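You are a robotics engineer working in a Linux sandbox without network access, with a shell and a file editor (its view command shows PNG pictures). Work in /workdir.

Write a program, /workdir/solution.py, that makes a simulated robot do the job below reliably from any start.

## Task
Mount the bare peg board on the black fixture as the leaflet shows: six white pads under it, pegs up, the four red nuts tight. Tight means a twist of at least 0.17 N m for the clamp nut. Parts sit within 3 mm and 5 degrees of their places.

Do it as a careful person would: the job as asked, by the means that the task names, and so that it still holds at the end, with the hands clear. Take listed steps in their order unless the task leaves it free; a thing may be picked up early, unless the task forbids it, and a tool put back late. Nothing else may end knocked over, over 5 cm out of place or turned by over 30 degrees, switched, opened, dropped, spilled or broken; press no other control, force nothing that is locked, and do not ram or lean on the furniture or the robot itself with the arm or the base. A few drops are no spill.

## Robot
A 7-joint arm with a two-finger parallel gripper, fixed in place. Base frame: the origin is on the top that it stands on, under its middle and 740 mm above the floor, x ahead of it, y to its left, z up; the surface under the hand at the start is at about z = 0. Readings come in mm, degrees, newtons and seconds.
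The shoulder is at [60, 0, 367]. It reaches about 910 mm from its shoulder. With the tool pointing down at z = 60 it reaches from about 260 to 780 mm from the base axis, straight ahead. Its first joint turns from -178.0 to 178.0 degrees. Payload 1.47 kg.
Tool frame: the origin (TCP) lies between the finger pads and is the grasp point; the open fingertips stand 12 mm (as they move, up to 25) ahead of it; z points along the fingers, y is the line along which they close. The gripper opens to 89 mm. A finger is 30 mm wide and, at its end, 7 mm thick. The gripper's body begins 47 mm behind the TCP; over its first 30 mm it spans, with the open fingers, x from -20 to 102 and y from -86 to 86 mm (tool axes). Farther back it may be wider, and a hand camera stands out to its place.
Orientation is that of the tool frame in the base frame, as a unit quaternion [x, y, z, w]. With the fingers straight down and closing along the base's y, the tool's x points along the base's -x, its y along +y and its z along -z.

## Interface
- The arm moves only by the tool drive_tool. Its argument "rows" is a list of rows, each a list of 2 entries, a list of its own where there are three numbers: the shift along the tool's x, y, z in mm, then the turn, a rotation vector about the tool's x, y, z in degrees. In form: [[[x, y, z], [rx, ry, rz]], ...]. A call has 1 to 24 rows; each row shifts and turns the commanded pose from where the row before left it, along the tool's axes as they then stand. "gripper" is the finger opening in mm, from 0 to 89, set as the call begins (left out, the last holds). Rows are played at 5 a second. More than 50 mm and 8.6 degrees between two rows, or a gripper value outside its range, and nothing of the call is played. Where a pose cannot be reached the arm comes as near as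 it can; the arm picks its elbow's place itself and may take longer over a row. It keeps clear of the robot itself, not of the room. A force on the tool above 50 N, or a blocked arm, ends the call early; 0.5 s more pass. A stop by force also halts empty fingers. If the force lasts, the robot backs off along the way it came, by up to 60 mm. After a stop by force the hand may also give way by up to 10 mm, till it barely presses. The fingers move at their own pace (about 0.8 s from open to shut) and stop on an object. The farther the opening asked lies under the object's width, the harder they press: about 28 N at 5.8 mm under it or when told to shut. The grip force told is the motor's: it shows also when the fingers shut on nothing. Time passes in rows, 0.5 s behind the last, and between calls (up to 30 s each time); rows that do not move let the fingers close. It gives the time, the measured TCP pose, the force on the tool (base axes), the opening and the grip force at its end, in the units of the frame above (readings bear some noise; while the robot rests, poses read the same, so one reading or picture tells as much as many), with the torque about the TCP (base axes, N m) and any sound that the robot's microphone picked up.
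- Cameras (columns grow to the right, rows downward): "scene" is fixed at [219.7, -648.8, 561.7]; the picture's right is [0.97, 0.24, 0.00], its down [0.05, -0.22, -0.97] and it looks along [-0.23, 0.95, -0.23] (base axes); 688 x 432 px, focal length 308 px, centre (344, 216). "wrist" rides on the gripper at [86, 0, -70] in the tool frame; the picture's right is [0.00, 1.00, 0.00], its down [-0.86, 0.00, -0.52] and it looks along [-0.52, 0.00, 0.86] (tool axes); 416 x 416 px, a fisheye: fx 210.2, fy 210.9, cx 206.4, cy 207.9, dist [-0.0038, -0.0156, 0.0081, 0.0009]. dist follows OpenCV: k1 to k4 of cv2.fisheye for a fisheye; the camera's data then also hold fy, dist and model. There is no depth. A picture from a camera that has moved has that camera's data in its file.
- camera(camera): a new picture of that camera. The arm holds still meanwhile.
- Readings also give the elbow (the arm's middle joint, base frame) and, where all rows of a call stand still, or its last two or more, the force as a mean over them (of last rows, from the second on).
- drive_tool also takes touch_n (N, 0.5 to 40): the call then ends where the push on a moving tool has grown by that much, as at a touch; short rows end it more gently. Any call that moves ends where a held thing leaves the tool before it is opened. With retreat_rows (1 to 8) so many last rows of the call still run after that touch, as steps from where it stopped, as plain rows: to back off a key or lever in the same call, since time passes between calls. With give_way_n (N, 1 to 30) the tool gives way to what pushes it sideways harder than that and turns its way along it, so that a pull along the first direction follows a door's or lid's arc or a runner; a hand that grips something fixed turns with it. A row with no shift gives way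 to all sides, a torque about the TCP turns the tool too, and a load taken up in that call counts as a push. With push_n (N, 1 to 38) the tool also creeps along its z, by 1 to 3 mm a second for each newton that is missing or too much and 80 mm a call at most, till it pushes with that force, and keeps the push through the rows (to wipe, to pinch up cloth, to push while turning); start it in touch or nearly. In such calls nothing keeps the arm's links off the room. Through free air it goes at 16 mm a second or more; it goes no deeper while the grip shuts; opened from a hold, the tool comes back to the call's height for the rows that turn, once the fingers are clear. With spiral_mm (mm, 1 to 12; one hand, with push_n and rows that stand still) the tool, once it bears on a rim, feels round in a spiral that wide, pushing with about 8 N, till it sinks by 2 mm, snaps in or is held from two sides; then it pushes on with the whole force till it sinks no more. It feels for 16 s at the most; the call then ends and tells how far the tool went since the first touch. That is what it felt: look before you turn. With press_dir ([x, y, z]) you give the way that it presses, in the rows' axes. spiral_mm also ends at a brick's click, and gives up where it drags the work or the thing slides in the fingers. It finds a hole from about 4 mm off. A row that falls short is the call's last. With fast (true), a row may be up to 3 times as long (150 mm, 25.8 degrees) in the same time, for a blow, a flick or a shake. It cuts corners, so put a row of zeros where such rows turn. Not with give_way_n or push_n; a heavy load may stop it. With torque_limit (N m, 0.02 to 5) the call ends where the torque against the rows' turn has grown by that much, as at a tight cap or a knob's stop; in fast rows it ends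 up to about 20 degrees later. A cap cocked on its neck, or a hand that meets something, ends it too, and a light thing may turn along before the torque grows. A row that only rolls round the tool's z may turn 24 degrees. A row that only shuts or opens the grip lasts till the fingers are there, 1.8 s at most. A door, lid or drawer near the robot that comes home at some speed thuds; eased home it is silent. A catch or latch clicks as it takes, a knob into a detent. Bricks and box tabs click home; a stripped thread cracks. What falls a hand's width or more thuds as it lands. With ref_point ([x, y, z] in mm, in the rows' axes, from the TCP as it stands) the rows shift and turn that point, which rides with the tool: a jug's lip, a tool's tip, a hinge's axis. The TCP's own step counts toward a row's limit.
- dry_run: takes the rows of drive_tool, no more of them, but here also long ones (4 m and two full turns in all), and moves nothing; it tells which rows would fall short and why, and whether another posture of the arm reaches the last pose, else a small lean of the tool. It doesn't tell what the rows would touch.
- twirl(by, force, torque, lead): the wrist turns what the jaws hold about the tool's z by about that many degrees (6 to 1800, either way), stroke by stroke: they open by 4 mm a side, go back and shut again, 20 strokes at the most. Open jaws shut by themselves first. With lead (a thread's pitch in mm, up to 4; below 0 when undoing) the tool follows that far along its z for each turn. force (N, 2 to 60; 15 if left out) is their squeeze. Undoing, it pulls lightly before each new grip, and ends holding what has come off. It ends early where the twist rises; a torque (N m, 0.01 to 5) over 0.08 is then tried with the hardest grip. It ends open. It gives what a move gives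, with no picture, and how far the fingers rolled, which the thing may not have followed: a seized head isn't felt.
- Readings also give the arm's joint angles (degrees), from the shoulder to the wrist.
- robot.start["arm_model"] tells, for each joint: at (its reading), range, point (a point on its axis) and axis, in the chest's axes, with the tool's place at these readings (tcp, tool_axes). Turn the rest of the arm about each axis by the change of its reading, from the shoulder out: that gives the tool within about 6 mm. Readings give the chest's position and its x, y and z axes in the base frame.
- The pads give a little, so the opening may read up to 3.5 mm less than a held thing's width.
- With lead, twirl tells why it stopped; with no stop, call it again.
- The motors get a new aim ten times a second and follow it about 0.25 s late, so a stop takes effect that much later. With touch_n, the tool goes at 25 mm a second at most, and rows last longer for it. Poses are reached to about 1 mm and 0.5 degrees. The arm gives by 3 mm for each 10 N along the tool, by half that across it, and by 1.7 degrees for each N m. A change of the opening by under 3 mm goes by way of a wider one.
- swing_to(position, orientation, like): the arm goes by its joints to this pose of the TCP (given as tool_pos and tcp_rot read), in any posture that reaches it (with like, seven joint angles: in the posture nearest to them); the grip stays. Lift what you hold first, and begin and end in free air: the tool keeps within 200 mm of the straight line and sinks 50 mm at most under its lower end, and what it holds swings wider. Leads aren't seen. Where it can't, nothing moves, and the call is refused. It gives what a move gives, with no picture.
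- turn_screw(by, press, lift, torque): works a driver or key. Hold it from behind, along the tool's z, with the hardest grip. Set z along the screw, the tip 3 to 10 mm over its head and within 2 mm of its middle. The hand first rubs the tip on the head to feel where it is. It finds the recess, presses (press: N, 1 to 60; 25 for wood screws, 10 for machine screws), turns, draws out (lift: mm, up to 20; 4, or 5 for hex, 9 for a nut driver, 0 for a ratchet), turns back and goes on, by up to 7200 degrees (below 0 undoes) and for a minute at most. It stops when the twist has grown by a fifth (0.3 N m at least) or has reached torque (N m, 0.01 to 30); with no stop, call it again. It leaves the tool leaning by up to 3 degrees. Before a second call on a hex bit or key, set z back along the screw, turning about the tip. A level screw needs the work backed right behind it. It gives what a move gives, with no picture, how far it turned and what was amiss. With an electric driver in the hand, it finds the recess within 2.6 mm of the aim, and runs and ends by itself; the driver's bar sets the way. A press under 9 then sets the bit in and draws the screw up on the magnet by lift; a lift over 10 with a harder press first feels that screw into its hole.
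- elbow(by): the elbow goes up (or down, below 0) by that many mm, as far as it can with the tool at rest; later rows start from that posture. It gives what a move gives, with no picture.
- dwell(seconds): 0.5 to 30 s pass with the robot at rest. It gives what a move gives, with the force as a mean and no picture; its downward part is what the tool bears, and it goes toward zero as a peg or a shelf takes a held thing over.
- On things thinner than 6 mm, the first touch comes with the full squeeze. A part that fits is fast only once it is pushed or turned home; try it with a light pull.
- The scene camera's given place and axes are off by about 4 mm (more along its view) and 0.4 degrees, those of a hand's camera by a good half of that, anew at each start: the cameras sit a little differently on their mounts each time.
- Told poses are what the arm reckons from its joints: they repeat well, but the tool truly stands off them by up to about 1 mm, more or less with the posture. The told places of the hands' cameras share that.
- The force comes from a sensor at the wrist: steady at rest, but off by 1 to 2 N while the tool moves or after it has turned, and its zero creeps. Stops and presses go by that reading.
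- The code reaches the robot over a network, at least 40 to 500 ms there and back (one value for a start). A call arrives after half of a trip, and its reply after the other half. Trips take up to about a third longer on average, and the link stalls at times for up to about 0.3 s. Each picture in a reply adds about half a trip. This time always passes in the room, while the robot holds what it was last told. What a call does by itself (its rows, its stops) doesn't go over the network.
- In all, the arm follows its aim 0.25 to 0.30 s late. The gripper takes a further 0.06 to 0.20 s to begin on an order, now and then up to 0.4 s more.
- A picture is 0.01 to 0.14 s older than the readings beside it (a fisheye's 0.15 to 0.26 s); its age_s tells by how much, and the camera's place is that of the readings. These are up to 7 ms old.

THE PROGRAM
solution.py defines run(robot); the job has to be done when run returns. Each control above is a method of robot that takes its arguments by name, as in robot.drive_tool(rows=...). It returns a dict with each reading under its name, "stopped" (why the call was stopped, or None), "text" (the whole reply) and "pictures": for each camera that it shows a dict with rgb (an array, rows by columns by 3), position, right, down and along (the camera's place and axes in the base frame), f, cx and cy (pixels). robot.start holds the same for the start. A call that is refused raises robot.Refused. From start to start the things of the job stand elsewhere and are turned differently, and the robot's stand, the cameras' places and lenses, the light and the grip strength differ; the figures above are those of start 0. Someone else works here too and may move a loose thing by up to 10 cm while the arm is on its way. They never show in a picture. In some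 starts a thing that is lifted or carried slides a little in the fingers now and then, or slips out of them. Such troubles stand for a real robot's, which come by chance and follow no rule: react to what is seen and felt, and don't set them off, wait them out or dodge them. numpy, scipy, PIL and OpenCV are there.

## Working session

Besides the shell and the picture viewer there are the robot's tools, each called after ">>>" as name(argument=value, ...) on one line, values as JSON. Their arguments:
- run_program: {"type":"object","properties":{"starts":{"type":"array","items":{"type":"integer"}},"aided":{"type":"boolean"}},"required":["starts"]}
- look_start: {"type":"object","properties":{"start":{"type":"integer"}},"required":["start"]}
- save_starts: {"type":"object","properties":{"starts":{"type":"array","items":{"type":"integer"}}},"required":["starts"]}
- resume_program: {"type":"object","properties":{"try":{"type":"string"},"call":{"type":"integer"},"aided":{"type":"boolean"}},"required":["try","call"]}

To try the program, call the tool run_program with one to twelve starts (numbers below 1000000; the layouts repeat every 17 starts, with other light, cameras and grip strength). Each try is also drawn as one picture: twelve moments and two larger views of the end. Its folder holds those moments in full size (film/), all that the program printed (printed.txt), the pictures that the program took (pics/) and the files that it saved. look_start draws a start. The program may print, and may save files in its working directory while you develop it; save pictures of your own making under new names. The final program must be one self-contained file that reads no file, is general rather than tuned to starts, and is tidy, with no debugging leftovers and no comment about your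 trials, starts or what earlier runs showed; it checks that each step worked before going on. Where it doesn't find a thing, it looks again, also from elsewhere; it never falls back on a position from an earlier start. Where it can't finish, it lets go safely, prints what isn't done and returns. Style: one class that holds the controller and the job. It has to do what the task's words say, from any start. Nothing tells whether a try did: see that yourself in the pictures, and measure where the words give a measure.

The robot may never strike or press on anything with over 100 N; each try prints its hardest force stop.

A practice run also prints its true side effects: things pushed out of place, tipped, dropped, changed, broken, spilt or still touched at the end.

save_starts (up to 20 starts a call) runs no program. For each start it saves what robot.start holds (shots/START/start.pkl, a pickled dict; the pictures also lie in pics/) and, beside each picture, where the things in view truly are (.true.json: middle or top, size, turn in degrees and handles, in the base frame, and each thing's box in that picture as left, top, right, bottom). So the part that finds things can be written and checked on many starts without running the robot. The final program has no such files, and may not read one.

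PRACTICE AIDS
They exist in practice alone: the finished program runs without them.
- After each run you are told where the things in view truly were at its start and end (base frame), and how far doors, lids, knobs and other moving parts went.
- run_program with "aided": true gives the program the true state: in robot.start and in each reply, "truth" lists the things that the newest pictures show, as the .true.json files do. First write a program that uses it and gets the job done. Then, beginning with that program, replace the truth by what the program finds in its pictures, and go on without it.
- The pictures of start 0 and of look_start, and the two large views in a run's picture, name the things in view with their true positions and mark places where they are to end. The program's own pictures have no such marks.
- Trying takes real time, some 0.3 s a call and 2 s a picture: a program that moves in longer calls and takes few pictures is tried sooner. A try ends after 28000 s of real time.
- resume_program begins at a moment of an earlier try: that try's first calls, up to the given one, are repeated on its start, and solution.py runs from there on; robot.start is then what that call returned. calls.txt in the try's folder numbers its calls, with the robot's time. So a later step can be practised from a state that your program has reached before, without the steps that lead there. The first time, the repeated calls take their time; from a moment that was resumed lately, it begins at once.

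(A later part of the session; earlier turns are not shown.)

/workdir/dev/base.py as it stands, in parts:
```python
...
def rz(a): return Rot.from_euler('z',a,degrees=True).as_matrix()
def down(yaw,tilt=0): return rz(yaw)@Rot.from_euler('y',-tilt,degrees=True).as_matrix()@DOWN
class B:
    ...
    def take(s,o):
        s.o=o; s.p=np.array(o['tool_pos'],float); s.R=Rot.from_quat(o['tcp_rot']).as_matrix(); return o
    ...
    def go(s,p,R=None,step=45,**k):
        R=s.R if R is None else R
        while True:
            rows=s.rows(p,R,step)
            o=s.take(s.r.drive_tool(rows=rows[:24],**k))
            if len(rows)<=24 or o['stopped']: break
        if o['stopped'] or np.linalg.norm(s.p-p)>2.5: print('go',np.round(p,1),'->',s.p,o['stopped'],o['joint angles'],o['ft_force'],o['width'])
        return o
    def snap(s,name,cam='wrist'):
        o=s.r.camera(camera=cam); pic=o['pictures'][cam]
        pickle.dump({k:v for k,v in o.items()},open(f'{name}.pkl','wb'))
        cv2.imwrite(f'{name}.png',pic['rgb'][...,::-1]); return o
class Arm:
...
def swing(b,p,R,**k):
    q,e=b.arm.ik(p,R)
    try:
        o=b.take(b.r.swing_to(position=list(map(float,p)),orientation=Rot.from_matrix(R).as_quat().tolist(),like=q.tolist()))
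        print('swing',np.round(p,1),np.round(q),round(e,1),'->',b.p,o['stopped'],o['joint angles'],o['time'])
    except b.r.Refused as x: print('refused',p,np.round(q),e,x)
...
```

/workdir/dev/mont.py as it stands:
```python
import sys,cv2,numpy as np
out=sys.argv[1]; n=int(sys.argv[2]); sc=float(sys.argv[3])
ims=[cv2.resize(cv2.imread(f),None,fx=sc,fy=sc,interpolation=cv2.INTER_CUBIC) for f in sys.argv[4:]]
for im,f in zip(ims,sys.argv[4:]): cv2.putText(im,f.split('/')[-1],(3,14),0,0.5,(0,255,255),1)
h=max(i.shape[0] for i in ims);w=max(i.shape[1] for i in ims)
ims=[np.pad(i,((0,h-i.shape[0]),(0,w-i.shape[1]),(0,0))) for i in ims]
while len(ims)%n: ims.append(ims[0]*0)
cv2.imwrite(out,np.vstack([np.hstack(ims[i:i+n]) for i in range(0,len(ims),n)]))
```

View /workdir/dev/a.png

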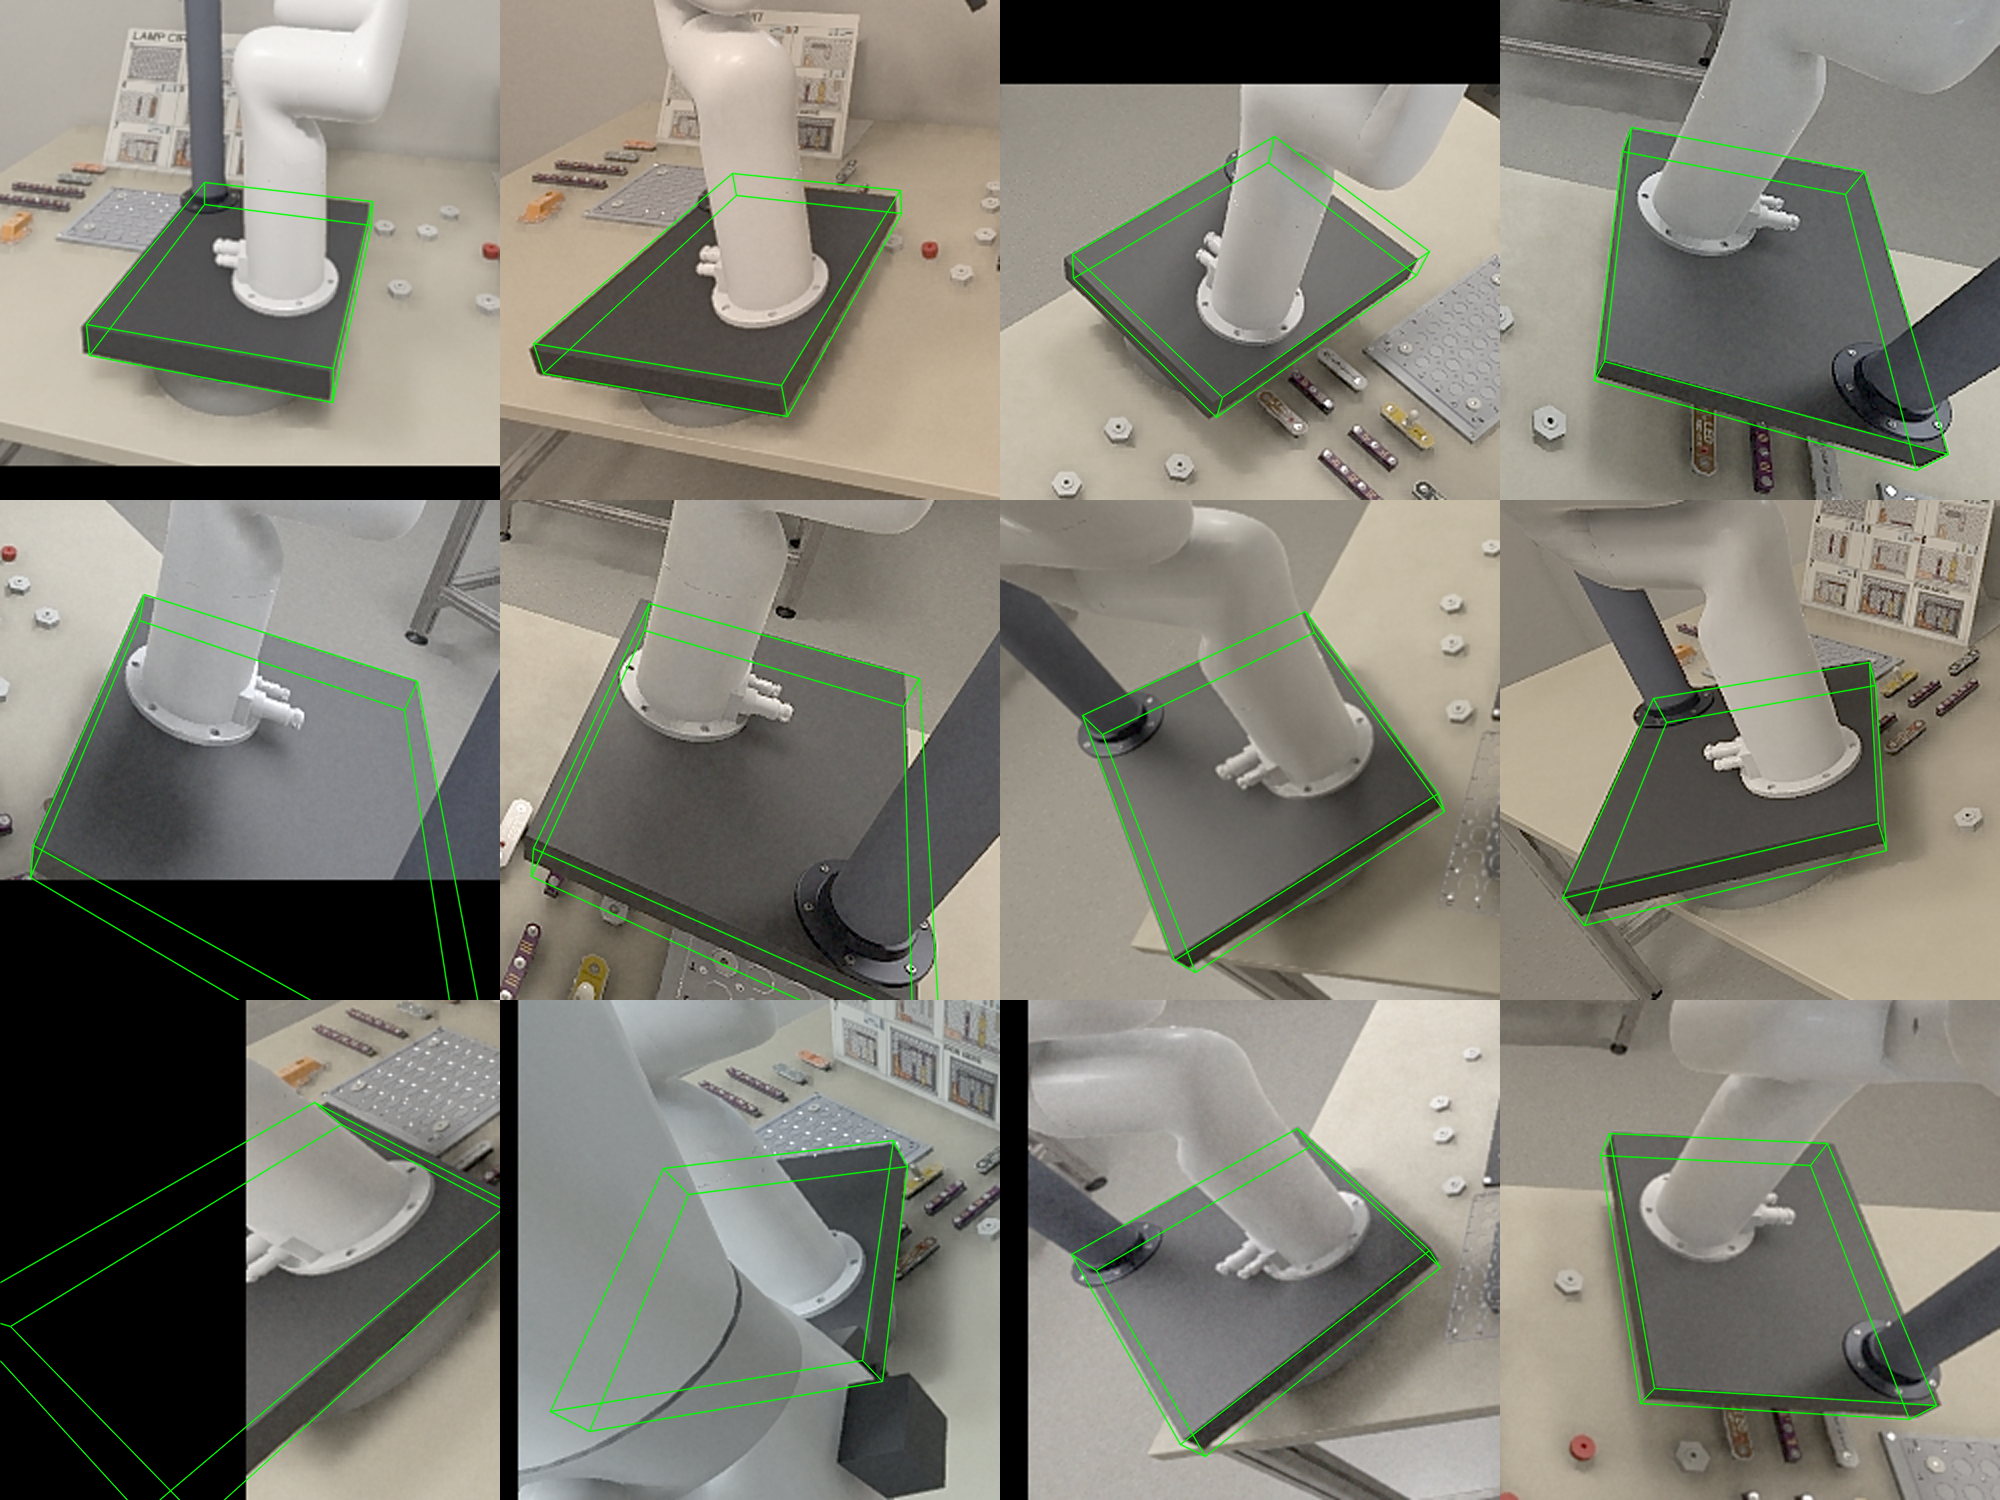

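View /workdir/dev/b.png

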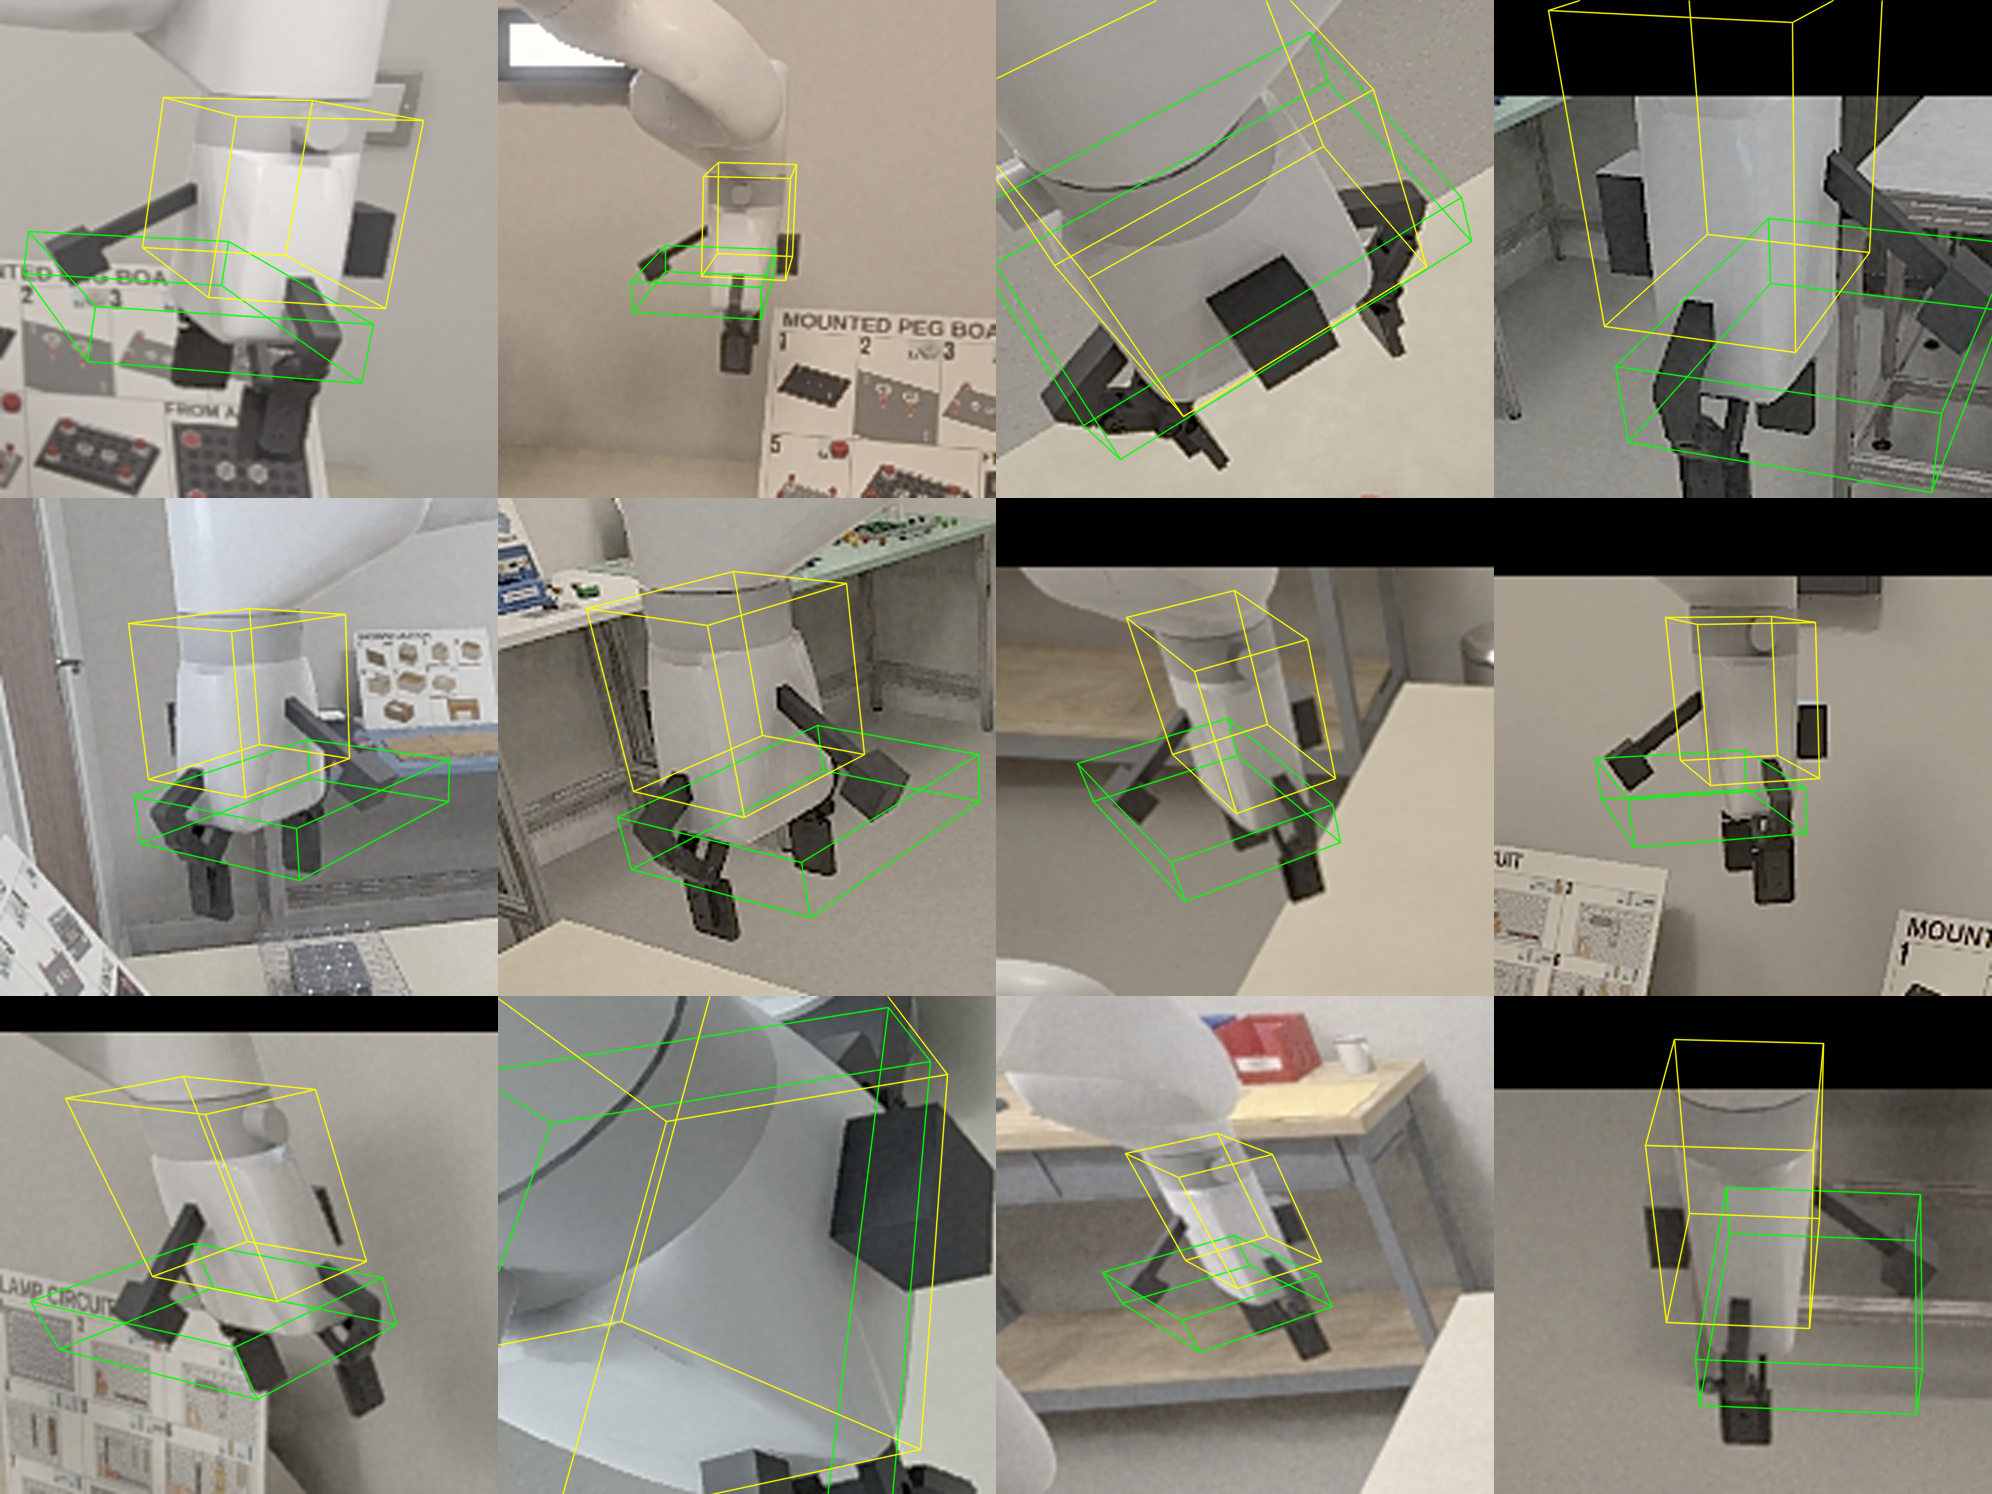

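```bash
cd /workdir && cat dev/base.py > solution.py && cat >> solution.py <<'E'
def axes(h,l=0): return down(h+180,-l)
def wrap(a): return (a+180)%360-180
def az(p): return np.degrees(np.arctan2(p[1],p[0]-60))
def move(b,p,twist,lean,h=None,**k):
    x=b.R[:,0]; y=b.R[:,1]
    h0=np.degrees(np.arctan2(y[0],-y[1])); l0=np.degrees(np.arcsin(x[2]))
    w=[np.r_[b.p,wrap(h0-az(b.p)),l0]]
    if h is not None:
        w+=[np.r_[b.p[:2],max(h,b.p[2]),w[0][3:]],np.r_[p[:2],max(h,p[2]),twist,lean]]
    w.append(np.r_[p,twist,lean]); poses=[]
    for a,c in zip(w,w[1:]):
        n=int(np.ceil(max(np.linalg.norm(c[:3]-a[:3])/45,(abs(c[3]-a[3])+abs(wrap(az(c)-az(a)))+abs(c[4]-a[4]))/7)))
        for i in range(1,n+1):
            v=a+(c-a)*i/n; poses.append((v[:3],axes(az(v)+v[3],v[4])))
    rows=[];P,R=b.p,b.R
    for q,Q in poses:
        rows.append([(R.T@(q-P)).tolist(),Rot.from_matrix(R.T@Q).as_rotvec(degrees=True).tolist()]);P,R=q,Q
    rows+=[Z]*2
    for i in range(0,len(rows),24):
        o=b.take(b.r.drive_tool(rows=rows[i:i+24],**k))
        if o['stopped']: print('STOP',o['stopped']); break
    if np.linalg.norm(b.p-p)>3: print('short',np.round(p),b.p,o['joint angles'])
def campose(c,h,twist,lean):
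    p=np.r_[c,h]
    for _ in range(6): p=np.r_[c,h]-axes(az(p)+twist,lean)@[86,0,-70]
    return p
def run(robot):
    b=B(robot); b.arm=Arm(robot.start)
    pickle.dump(robot.start,open('start.pkl','wb'))
    T=robot.start['truth']
    bd=[t for t in T if 'bare' in t['name']][0]; yaw=bd['yaw']; F=rz(yaw)[:2,:2]
    B0=np.array(bd['centre'][:2]); f=B0-F@[275,0]
    b.go(np.r_[b.p[:2],345])
    swing(b,np.r_[f,345],axes(az(f),10))
    b.r.drive_tool(rows=[Z]*2)
    b.snap('high'); b.snap('scene','scene')
    for i,(tw,h) in enumerate([(0,280),(60,200),(120,270),(-60,200),(-120,270),(0,190)]):
        move(b,campose(f,h,tw,10),tw,10); b.snap(f'cal{i}')
    for i,(d,h) in enumerate([((-200,20),280),((-130,-150),280),((80,-170),280)]):
        c=f+F@d
        if np.hypot(c[0]-60,c[1])<300: c=np.array([60,0])+(c-[60,0])*300/np.hypot(c[0]-60,c[1])
        move(b,campose(c,h,0,10),0,10); b.snap(f'ring{i}')
    for i,(dx,h,l) in enumerate([(-30,260,28),(-20,200,28)]):
        c=B0+F@[dx,0]; tw=wrap(yaw-az(c))
        if abs(tw)>120: tw=wrap(tw+180)
        move(b,campose(c,h,tw,l),tw,l,h=170); b.snap(f'brd{i}')
    move(b,np.r_[f,170],0,0,h=170)
    parts=[t for t in T if t['name'] in('spacer pad','clamp nut')]
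    n={'spacer pad':0,'clamp nut':0}
    for t in parts:
        c=np.array(t['centre'][:2]); r=np.hypot(c[0]-60,c[1]); lo=F.T@(c-f)
        if r<250 or r>690 or c[0]<215 and -200<c[1]<290 or lo[0]>140 or n[t['name']]>=(3 if 'pad' in t['name'] else 2): continue
        tw=0 if lo[1]<40 else wrap(yaw-az(c)-25) if abs(wrap(yaw-az(c)-25))<130 else wrap(yaw-az(c)+205)
        move(b,np.r_[c,62],tw,0,h=110,gripper=48); b.snap(f"{t['name'][-3:]}{n[t['name']]}"); n[t['name']]+=1
    move(b,np.r_[f,170],0,0,h=170)
E
```

```text
(no output)
```

>>> run_program(starts=[0,4,5,6,7,8,9,13,14,2], aided=true)

```text
start 0: the program ran to its end; ended at 65 s after 40 calls; force stops 0; side effects: none; picture: runs/013_start0/film.png
truly, at the start (base frame, mm): spacer pad middle [263.0, 390.0, 7.0], turned 59.0 degrees; spacer pad middle [311.0, 146.0, 7.0], turned 0.0 degrees; spacer pad middle [381.0, 102.0, 7.0], turned 65.0 degrees; spacer pad middle [155.0, 313.0, 7.0], turned -146.0 degrees; spacer pad middle [191.0, 151.0, 7.0], turned 157.0 degrees; spacer pad middle [226.0, 315.0, 7.0], turned -106.0 degrees; bare peg board middle [735.0, 240.0, 47.0], turned 0.0 degrees; clamp nut middle [324.0, 279.0, 8.0], turned -112.0 degrees; clamp nut middle [471.0, 10.0, 8.0], turned 145.0 degrees; clamp nut middle [622.0, 183.0, 8.0], turned 1.0 degrees; clamp nut middle [575.0, 46.0, 8.0], turned 15.0 degrees
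truly, at the end (base frame, mm): spacer pad middle [263.0, 390.0, 7.0], turned 59.0 degrees; spacer pad middle [319.0, 198.0, 7.0], turned -1.0 degrees; spacer pad middle [381.0, 102.0, 7.0], turned 65.0 degrees; spacer pad middle [155.0, 313.0, 7.0], turned -146.0 degrees; spacer pad middle [191.0, 151.0, 7.0], turned 157.0 degrees; spacer pad middle [226.0, 315.0, 7.0], turned -106.0 degrees; bare peg board middle [735.0, 240.0, 47.0], turned 0.0 degrees; clamp nut middle [324.0, 279.0, 8.0], turned -112.0 degrees; clamp nut middle [471.0, 10.0, 8.0], turned 145.0 degrees; clamp nut middle [622.0, 183.0, 8.0], turned 1.0 degrees; clamp nut middle [575.0, 46.0, 8.0], turned 15.0 degrees; fixture leaflet middle [564.0, 505.0, 133.0], turned 4.0 degrees; four-stud bridge middle [70.0, 285.0, 12.0], turned 0.0 degrees; brown led block middle [70.0, 165.0, 13.0], turned 0.0 degrees
swing [460. 240. 345.] [ 31.  -8.   0. 126.   0.  52.  -0.] 0.0 -> [459.5 239.9 344.6] None [30.2, -8.4, 0.8, 126.0, 0.0, 52.5, -0.2] 4.2

start 4: the program ran to its end; ended at 66 s after 40 calls; force stops 0; side effects: none; picture: runs/013_start4/film.png
truly, at the start (base frame, mm): spacer pad middle [142.0, -170.0, 7.0], turned -48.0 degrees; spacer pad middle [77.0, -292.0, 7.0], turned -158.0 degrees; spacer pad middle [55.0, -195.0, 7.0], turned 85.0 degrees; spacer pad middle [361.0, -316.0, 7.0], turned -166.0 degrees; spacer pad middle [363.0, -496.0, 7.0], turned -110.0 degrees; spacer pad middle [363.0, -120.0, 7.0], turned -167.0 degrees; bare peg board middle [240.0, -685.0, 47.0], turned -90.0 degrees; clamp nut middle [319.0, -202.0, 8.0], turned -19.0 degrees; clamp nut middle [232.0, -193.0, 8.0], turned 159.0 degrees; clamp nut middle [375.0, -174.0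, 8.0], turned -96.0 degrees; clamp nut middle [55.0, -459.0, 8.0], turned 43.0 degrees
truly, at the end (base frame, mm): spacer pad middle [142.0, -170.0, 7.0], turned -48.0 degrees; spacer pad middle [55.0, -195.0, 7.0], turned 85.0 degrees; spacer pad middle [361.0, -316.0, 7.0], turned -166.0 degrees; spacer pad middle [363.0, -496.0, 7.0], turned -110.0 degrees; spacer pad middle [363.0, -120.0, 7.0], turned -167.0 degrees; bare peg board middle [240.0, -685.0, 47.0], turned -90.0 degrees; clamp nut middle [319.0, -202.0, 8.0], turned -19.0 degrees; clamp nut middle [232.0, -193.0, 8.0], turned 159.0 degrees; clamp nut middle [375.0, -174.0, 8.0], turned -96.0 degrees; clamp nut middle [55.0, -459.0, 8.0], turned 43.0 degrees; fixture leaflet middle [525.0, -440.0, 133.0], turned -90.0 degrees; four-stud bridge middle [285.0, -20.0, 12.0], turned -90.0 degrees; brown led block middle [165.0, -20.0, 13.0], turned -90.0 degrees
swing [ 240. -410.  345.] [-66. -12.   0. 130.   0.  52.  -0.] 0.0 -> [ 240.  -409.9  345.4] None [-65.3, -12.0, -0.8, 129.5, -0.6, 52.5, 0.4] 3.5

start 5: the program ran to its end; ended at 87 s after 42 calls; force stops 0; side effects: none; picture: runs/013_start5/film.png
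truly, at the start (base frame, mm): spacer pad middle [346.0, 168.0, 7.0], turned 129.0 degrees; spacer pad middle [242.0, 143.0, 7.0], turned 32.0 degrees; spacer pad middle [166.0, 247.0, 7.0], turned 129.0 degrees; spacer pad middle [239.0, 376.0, 7.0], turned 77.0 degrees; spacer pad middle [481.0, 112.0, 7.0], turned -27.0 degrees; spacer pad middle [240.0, 226.0, 7.0], turned -126.0 degrees; bare peg board middle [685.0, 290.0, 47.0], turned 0.0 degrees; clamp nut middle [308.0, 419.0, 8.0], turned -129.0 degrees; clamp nut middle [610.0, 431.0, 8.0], turned 11.0 degrees; clamp nut middle [425.0, 398.0, 8.0], turned -29.0 degrees; clamp nut middle [571.0, 309.0, 8.0], turned -24.0 degrees
truly, at the end (base frame, mm): spacer pad middle [346.0, 168.0, 7.0], turned 129.0 degrees; spacer pad middle [242.0, 143.0, 7.0], turned 32.0 degrees; spacer pad middle [166.0, 247.0, 7.0], turned 129.0 degrees; spacer pad middle [239.0, 376.0, 7.0], turned 77.0 degrees; spacer pad middle [481.0, 112.0, 7.0], turned -27.0 degrees; spacer pad middle [240.0, 226.0, 7.0], turned -126.0 degrees; bare peg board middle [685.0, 290.0, 47.0], turned 0.0 degrees; clamp nut middle [358.0, 411.0, 8.0], turned -134.0 degrees; clamp nut middle [610.0, 431.0, 8.0], turned 11.0 degrees; clamp nut middle [425.0, 398.0, 8.0], turned -29.0 degrees; clamp nut middle [571.0, 309.0, 8.0], turned -24.0 degrees; fixture leaflet middle [386.0, 571.0, 133.0], turned 0.0 degrees; four-stud bridge middle [20.0, 335.0, 12.0], turned 0.0 degrees; brown led block middle [20.0, 215.0, 13.0], turned 0.0 degrees
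swing [410. 290. 345.] [ 40. -11.   0. 128.  -0.  52.  -0.] 0.0 -> [410.2 290.2 344.9] None [38.7, -10.6, 0.9, 128.1, 0.0, 52.6, -0.1] 4.8

start 6: the program ran to its end; ended at 81 s after 41 calls; force stops 0; side effects: none; picture: runs/013_start6/film.png
truly, at the start (base frame, mm): spacer pad middle [259.0, -140.0, 7.0], turned 152.0 degrees; spacer pad middle [354.0, 74.0, 7.0], turned 173.0 degrees; spacer pad middle [228.0, 136.0, 7.0], turned -49.0 degrees; spacer pad middle [323.0, -188.0, 7.0], turned -16.0 degrees; spacer pad middle [370.0, -9.0, 7.0], turned 18.0 degrees; spacer pad middle [266.0, 13.0, 7.0], turned -47.0 degrees; bare peg board middle [654.0, -315.0, 47.0], turned -45.0 degrees; clamp nut middle [520.0, -9.0, 8.0], turned 13.0 degrees; clamp nut middle [608.0, -76.0, 8.0], turned 123.0 degrees; clamp nut middle [560.0, -222.0, 8.0], turned 69.0 degrees; clamp nut middle [371.0, -254.0, 8.0], turned 55.0 degrees; fixture leaflet middle [675.0, 69.0, 133.0], turned -45.0 degrees; four-stud bridge middle [216.0, 187.0, 12.0], turned -45.0 degrees; black resistor block middle [240.0, 290.0, 12.0], turned -45.0 degrees; brown led block middle [131.0, 103.0, 13.0], turned -45.0 degrees; three-stud bridge middle [166.0, 216.0, 12.0], turned -45.0 degrees
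truly, at the end (base frame, mm): spacer pad middle [259.0, -140.0, 7.0], turned 152.0 degrees; spacer pad middle [354.0, 74.0, 7.0], turned 173.0 degrees; spacer pad middle [228.0, 136.0, 7.0], turned -49.0 degrees; spacer pad middle [323.0, -188.0, 7.0], turned -16.0 degrees; spacer pad middle [370.0, -9.0, 7.0], turned 18.0 degrees; spacer pad middle [266.0, 13.0, 7.0], turned -47.0 degrees; bare peg board middle [654.0, -315.0, 47.0], turned -45.0 degrees; clamp nut middle [520.0, -9.0, 8.0], turned 13.0 degrees; clamp nut middle [608.0, -76.0, 8.0], turned 123.0 degrees; clamp nut middle [560.0, -222.0, 8.0], turned 69.0 degrees; clamp nut middle [371.0, -254.0, 8.0], turned 55.0 degrees; fixture leaflet middle [675.0, 69.0, 133.0], turned -45.0 degrees; four-stud bridge middle [216.0, 187.0, 12.0], turned -45.0 degrees; brown led block middle [131.0, 103.0, 13.0], turned -45.0 degrees
swing [ 459.5 -120.5  345. ] [-17. -18.   0. 135.  -0.  53.  -0.] 0.0 -> [ 459.4 -120.6  344.6] None [-16.7, -18.1, -0.1, 135.2, 0.2, 52.8, 0.1] 4.7

start 7: the program ran to its end; ended at 66 s after 40 calls; force stops 0; side effects: none; picture: runs/013_start7/film.png
truly, at the start (base frame, mm): spacer pad middle [594.0, 68.0, 7.0], turned -170.0 degrees; spacer pad middle [340.0, 209.0, 7.0], turned 173.0 degrees; spacer pad middle [325.0, 338.0, 7.0], turned 90.0 degrees; spacer pad middle [415.0, 35.0, 7.0], turned -145.0 degrees; spacer pad middle [467.0, 358.0, 7.0], turned 161.0 degrees; spacer pad middle [325.0, 282.0, 7.0], turned 37.0 degrees; bare peg board middle [835.0, 240.0, 47.0], turned 0.0 degrees; clamp nut middle [723.0, 323.0, 8.0], turned 120.0 degrees; clamp nut middle [708.0, 202.0, 8.0], turned -50.0 degrees; clamp nut middle [690.0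, 135.0, 8.0], turned -177.0 degrees; clamp nut middle [482.0, 96.0, 8.0], turned 50.0 degrees; brown led block middle [170.0, 165.0, 13.0], turned 0.0 degrees; three-stud bridge middle [115.0, 165.0, 12.0], turned 0.0 degrees; four-stud bridge middle [170.0, 285.0, 12.0], turned 0.0 degrees
truly, at the end (base frame, mm): spacer pad middle [594.0, 68.0, 7.0], turned -170.0 degrees; spacer pad middle [340.0, 209.0, 7.0], turned 173.0 degrees; spacer pad middle [325.0, 338.0, 7.0], turned 90.0 degrees; spacer pad middle [415.0, 35.0, 7.0], turned -145.0 degrees; spacer pad middle [467.0, 358.0, 7.0], turned 161.0 degrees; spacer pad middle [325.0, 282.0, 7.0], turned 37.0 degrees; bare peg board middle [835.0, 240.0, 47.0], turned 0.0 degrees; clamp nut middle [723.0, 323.0, 8.0], turned 120.0 degrees; clamp nut middle [708.0, 202.0, 8.0], turned -50.0 degrees; clamp nut middle [690.0, 135.0, 8.0], turned -177.0 degrees; clamp nut middle [482.0, 96.0, 8.0], turned 50.0 degrees; fixture leaflet middle [595.0, 520.0, 133.0], turned 2.0 degrees; four-stud bridge middle [170.0, 285.0, 12.0], turned 0.0 degrees; brown led block middle [170.0, 165.0, 13.0], turned 0.0 degrees
swing [560. 240. 345.] [ 26.   8.   0. 107.  -0.  55.   0.] 0.0 -> [559.5 240.3 344.8] None [28.2, 8.1, -2.7, 107.0, 0.3, 54.8, -0.3] 4.6

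start 8: the program ran to its end; ended at 82 s after 44 calls; force stops 0; side effects: none; picture: runs/013_start8/film.png
truly, at the start (base frame, mm): spacer pad middle [155.0, 466.0, 7.0], turned 108.0 degrees; spacer pad middle [384.0, 114.0, 7.0], turned -5.0 degrees; spacer pad middle [116.0, 393.0, 7.0], turned 48.0 degrees; spacer pad middle [93.0, 262.0, 7.0], turned -156.0 degrees; spacer pad middle [452.0, 166.0, 7.0], turned 48.0 degrees; spacer pad middle [468.0, 430.0, 7.0], turned -171.0 degrees; bare peg board middle [685.0, 290.0, 47.0], turned 0.0 degrees; clamp nut middle [621.0, 360.0, 8.0], turned 4.0 degrees; clamp nut middle [522.0, 400.0, 8.0], turned 132.0 degrees; clamp nut middle [174.0, 393.0, 8.0], turned 127.0 degrees; clamp nut middle [384.0, 173.0, 8.0], turned 93.0 degrees; black resistor block middle [-35.0, 425.0, 12.0], turned 0.0 degrees; four-stud bridge middle [20.0, 335.0, 12.0], turned 0.0 degrees; three-stud bridge middle [-35.0, 320.0, 12.0], turned 0.0 degrees; yellow lamp block middle [-90.0, 325.0, 23.0], turned 0.0 degrees; brown led block middle [20.0, 215.0, 13.0], turned 0.0 degrees
truly, at the end (base frame, mm): spacer pad middle [155.0, 466.0, 7.0], turned 108.0 degrees; spacer pad middle [384.0, 114.0, 7.0], turned -5.0 degrees; spacer pad middle [116.0, 393.0, 7.0], turned 48.0 degrees; spacer pad middle [93.0, 262.0, 7.0], turned -156.0 degrees; spacer pad middle [452.0, 166.0, 7.0], turned 48.0 degrees; spacer pad middle [468.0, 430.0, 7.0], turned -171.0 degrees; bare peg board middle [685.0, 290.0, 47.0], turned 0.0 degrees; clamp nut middle [621.0, 360.0, 8.0], turned 4.0 degrees; clamp nut middle [522.0, 400.0, 8.0], turned 132.0 degrees; clamp nut middle [174.0, 393.0, 8.0], turned 127.0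 degrees; clamp nut middle [384.0, 173.0, 8.0], turned 93.0 degrees; fixture leaflet middle [440.0, 575.0, 133.0], turned 0.0 degrees; four-stud bridge middle [20.0, 335.0, 12.0], turned 0.0 degrees; brown led block middle [20.0, 215.0, 13.0], turned 0.0 degrees
swing [410. 290. 345.] [ 40. -11.   0. 128.   0.  52.   0.] 0.0 -> [410.2 289.8 344.6] None [41.7, -10.6, -2.0, 128.2, -0.4, 52.5, 0.2] 3.5

start 9: the program ran to its end; ended at 73 s after 40 calls; force stops 0; side effects: none; picture: runs/013_start9/film.png
truly, at the start (base frame, mm): spacer pad middle [247.0, 400.0, 7.0], turned -52.0 degrees; spacer pad middle [185.0, 39.0, 7.0], turned -77.0 degrees; spacer pad middle [296.0, 151.0, 7.0], turned 114.0 degrees; spacer pad middle [481.0, 126.0, 7.0], turned 10.0 degrees; spacer pad middle [74.0, 253.0, 7.0], turned 149.0 degrees; spacer pad middle [393.0, 160.0, 7.0], turned -48.0 degrees; bare peg board middle [685.0, 290.0, 47.0], turned 0.0 degrees; clamp nut middle [190.0, 252.0, 8.0], turned 31.0 degrees; clamp nut middle [459.0, 391.0, 8.0], turned 171.0 degrees; clamp nut middle [273.0, 318.0, 8.0], turned -123.0 degrees; clamp nut middle [489.0, 441.0, 8.0], turned -80.0 degrees
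truly, at the end (base frame, mm): spacer pad middle [247.0, 400.0, 7.0], turned -52.0 degrees; spacer pad middle [185.0, 39.0, 7.0], turned -77.0 degrees; spacer pad middle [296.0, 151.0, 7.0], turned 114.0 degrees; spacer pad middle [481.0, 126.0, 7.0], turned 10.0 degrees; spacer pad middle [74.0, 253.0, 7.0], turned 149.0 degrees; spacer pad middle [393.0, 160.0, 7.0], turned -48.0 degrees; bare peg board middle [685.0, 290.0, 47.0], turned 0.0 degrees; clamp nut middle [190.0, 252.0, 8.0], turned 31.0 degrees; clamp nut middle [459.0, 391.0, 8.0], turned 171.0 degrees; clamp nut middle [273.0, 318.0, 8.0], turned -123.0 degrees; clamp nut middle [489.0, 441.0, 8.0], turned -80.0 degrees; fixture leaflet middle [440.0, 575.0, 133.0], turned 0.0 degrees; four-stud bridge middle [20.0, 335.0, 12.0], turned 0.0 degrees; brown led block middle [20.0, 215.0, 13.0], turned 0.0 degrees
swing [410. 290. 345.] [ 40. -11.   0. 128.   0.  52.  -0.] 0.0 -> [409.9 290.8 345. ] None [38.1, -10.7, 1.5, 128.4, 0.4, 52.2, -0.6] 4.4

start 13: the program ran to its end; ended at 55 s after 39 calls; force stops 0; side effects: none; picture: runs/013_start13/film.png
truly, at the start (base frame, mm): spacer pad middle [292.0, 125.0, 7.0], turned -20.0 degrees; spacer pad middle [237.0, 15.0, 7.0], turned 165.0 degrees; spacer pad middle [457.0, 273.0, 7.0], turned -83.0 degrees; spacer pad middle [335.0, 199.0, 7.0], turned -172.0 degrees; spacer pad middle [526.0, 154.0, 7.0], turned 28.0 degrees; spacer pad middle [444.0, -132.0, 7.0], turned 0.0 degrees; bare peg board middle [216.0, -194.0, 47.0], turned -135.0 degrees; clamp nut middle [357.0, -171.0, 8.0], turned -111.0 degrees; clamp nut middle [587.0, 133.0, 8.0], turned -116.0 degrees; clamp nut middle [252.0, -275.0,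 8.0], turned 146.0 degrees; clamp nut middle [173.0, -274.0, 8.0], turned 105.0 degrees; brown led block middle [633.0, 329.0, 13.0], turned -135.0 degrees
truly, at the end (base frame, mm): spacer pad middle [292.0, 125.0, 7.0], turned -20.0 degrees; spacer pad middle [237.0, 15.0, 7.0], turned 165.0 degrees; spacer pad middle [457.0, 273.0, 7.0], turned -83.0 degrees; spacer pad middle [335.0, 199.0, 7.0], turned -172.0 degrees; spacer pad middle [526.0, 154.0, 7.0], turned 28.0 degrees; spacer pad middle [444.0, -132.0, 7.0], turned 0.0 degrees; bare peg board middle [216.0, -194.0, 47.0], turned -135.0 degrees; clamp nut middle [357.0, -171.0, 8.0], turned -111.0 degrees; clamp nut middle [587.0, 133.0, 8.0], turned -116.0 degrees; clamp nut middle [252.0, -275.0, 8.0], turned 146.0 degrees; clamp nut middle [173.0, -274.0, 8.0], turned 105.0 degrees; fixture leaflet middle [598.0, -181.0, 133.0], turned -136.0 degrees
swing [410.5   0.5 345. ] [  0. -32.   0. 146.   0.  56.  -0.] 0.0 -> [4.101e+02 1.000e-01 3.448e+02] None [-0.5, -32.2, 0.4, 146.2, 0.4, 56.1, -0.1] 4.4
short [ 262. -137.  158.] [272.6  25.5 188.8] [64.6, -115.5, -71.5, 181.3, -86.1, 112.5, 75.8]
short [ 255. -145.   98.] [273.8  12.9 187.7] [64.5, -115.5, -71.2, 181.2, -87.1, 114.7, 84.3]

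start 14: the program ran to its end; ended at 67 s after 40 calls; force stops 0; side effects: none; picture: runs/013_start14/film.png
truly, at the start (base frame, mm): spacer pad middle [428.0, 147.0, 7.0], turned -152.0 degrees; spacer pad middle [329.0, 186.0, 7.0], turned 13.0 degrees; spacer pad middle [569.0, -9.0, 7.0], turned -50.0 degrees; spacer pad middle [388.0, -163.0, 7.0], turned -66.0 degrees; spacer pad middle [227.0, -60.0, 7.0], turned -172.0 degrees; spacer pad middle [311.0, -4.0, 7.0], turned 84.0 degrees; bare peg board middle [689.0, -279.0, 47.0], turned -45.0 degrees; clamp nut middle [525.0, 36.0, 8.0], turned 95.0 degrees; clamp nut middle [340.0, -111.0, 8.0], turned 75.0 degrees; clamp nut middle [778.0, -178.0, 8.0], turned -179.0 degrees; clamp nut middle [348.0, -47.0, 8.0], turned 146.0 degrees; four-stud bridge middle [251.0, 223.0, 12.0], turned -45.0 degrees; fixture leaflet middle [710.0, 79.0, 133.0], turned -44.0 degrees; brown led block middle [166.0, 138.0, 13.0], turned -45.0 degrees; three-stud bridge middle [202.0, 251.0, 12.0], turned -45.0 degrees; black resistor block middle [276.0, 325.0, 12.0], turned -45.0 degrees
truly, at the end (base frame, mm): spacer pad middle [428.0, 147.0, 7.0], turned -152.0 degrees; spacer pad middle [329.0, 186.0, 7.0], turned 13.0 degrees; spacer pad middle [569.0, -9.0, 7.0], turned -50.0 degrees; spacer pad middle [388.0, -163.0, 7.0], turned -66.0 degrees; spacer pad middle [227.0, -60.0, 7.0], turned -172.0 degrees; spacer pad middle [311.0, -4.0, 7.0], turned 84.0 degrees; bare peg board middle [689.0, -279.0, 47.0], turned -45.0 degrees; clamp nut middle [525.0, 36.0, 8.0], turned 95.0 degrees; clamp nut middle [340.0, -111.0, 8.0], turned 75.0 degrees; clamp nut middle [778.0,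 -178.0, 8.0], turned -179.0 degrees; clamp nut middle [348.0, -47.0, 8.0], turned 146.0 degrees; fixture leaflet middle [710.0, 79.0, 133.0], turned -44.0 degrees; four-stud bridge middle [251.0, 223.0, 12.0], turned -45.0 degrees; brown led block middle [166.0, 138.0, 13.0], turned -45.0 degrees
swing [494.5 -84.5 345. ] [-11. -13.   0. 130.   0.  52.  -0.] 0.0 -> [494.7 -84.8 345.1] None [-9.3, -12.8, -1.6, 130.3, -0.4, 52.7, 0.5] 4.4

start 2: the program ran to its end; ended at 78 s after 40 calls; force stops 0; side effects: none; picture: runs/013_start2/film.png
truly, at the start (base frame, mm): spacer pad middle [286.0, 156.0, 7.0], turned -124.0 degrees; spacer pad middle [325.0, 61.0, 7.0], turned 0.0 degrees; spacer pad middle [275.0, 217.0, 7.0], turned 125.0 degrees; spacer pad middle [209.0, 322.0, 7.0], turned 37.0 degrees; spacer pad middle [500.0, 163.0, 7.0], turned 40.0 degrees; spacer pad middle [138.0, 460.0, 7.0], turned 32.0 degrees; bare peg board middle [685.0, 290.0, 47.0], turned 0.0 degrees; clamp nut middle [278.0, 372.0, 8.0], turned -175.0 degrees; clamp nut middle [90.0, 302.0, 8.0], turned -179.0 degrees; clamp nut middle [587.0, 251.0, 8.0], turned 50.0 degrees; clamp nut middle [577.0, 320.0, 8.0], turned 89.0 degrees
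truly, at the end (base frame, mm): spacer pad middle [286.0, 156.0, 7.0], turned -124.0 degrees; spacer pad middle [325.0, 61.0, 7.0], turned 0.0 degrees; spacer pad middle [275.0, 217.0, 7.0], turned 125.0 degrees; spacer pad middle [209.0, 322.0, 7.0], turned 37.0 degrees; spacer pad middle [500.0, 163.0, 7.0], turned 40.0 degrees; spacer pad middle [138.0, 460.0, 7.0], turned 32.0 degrees; bare peg board middle [685.0, 290.0, 47.0], turned 0.0 degrees; clamp nut middle [278.0, 372.0, 8.0], turned -175.0 degrees; clamp nut middle [90.0, 302.0, 8.0], turned -179.0 degrees; clamp nut middle [587.0, 251.0, 8.0], turned 50.0 degrees; clamp nut middle [577.0, 320.0, 8.0], turned 89.0 degrees; fixture leaflet middle [465.0, 573.0, 133.0], turned 1.0 degrees; four-stud bridge middle [20.0, 335.0, 12.0], turned 0.0 degrees; brown led block middle [20.0, 215.0, 13.0], turned 0.0 degrees
swing [410. 290. 345.] [ 40. -11.   0. 128.  -0.  52.   0.] 0.0 -> [410.  289.7 344.9] None [39.1, -10.8, 0.5, 128.4, -0.1, 52.2, 0.2] 4.6
```

```bash
cd /workdir && python3 dev/mont.py dev/a.png 5 0.95 $(for s in 0 4 5 6 7 8 9 13 14 2; do echo runs/013_start$s/cal0.png; done) $(for s in 0 4 5 6 7 8 9 13 14 2; do echo runs/013_start$s/ring0.png; done) && python3 dev/mont.py dev/b.png 5 0.95 $(for s in 0 4 5 6 7 8 9 13 14 2; do echo runs/013_start$s/brd1.png; done) $(for s in 0 4 5 6 7 8 9 13 14 2; do echo runs/013_start$s/pad1.png; done)
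```

```text
(no output)
```

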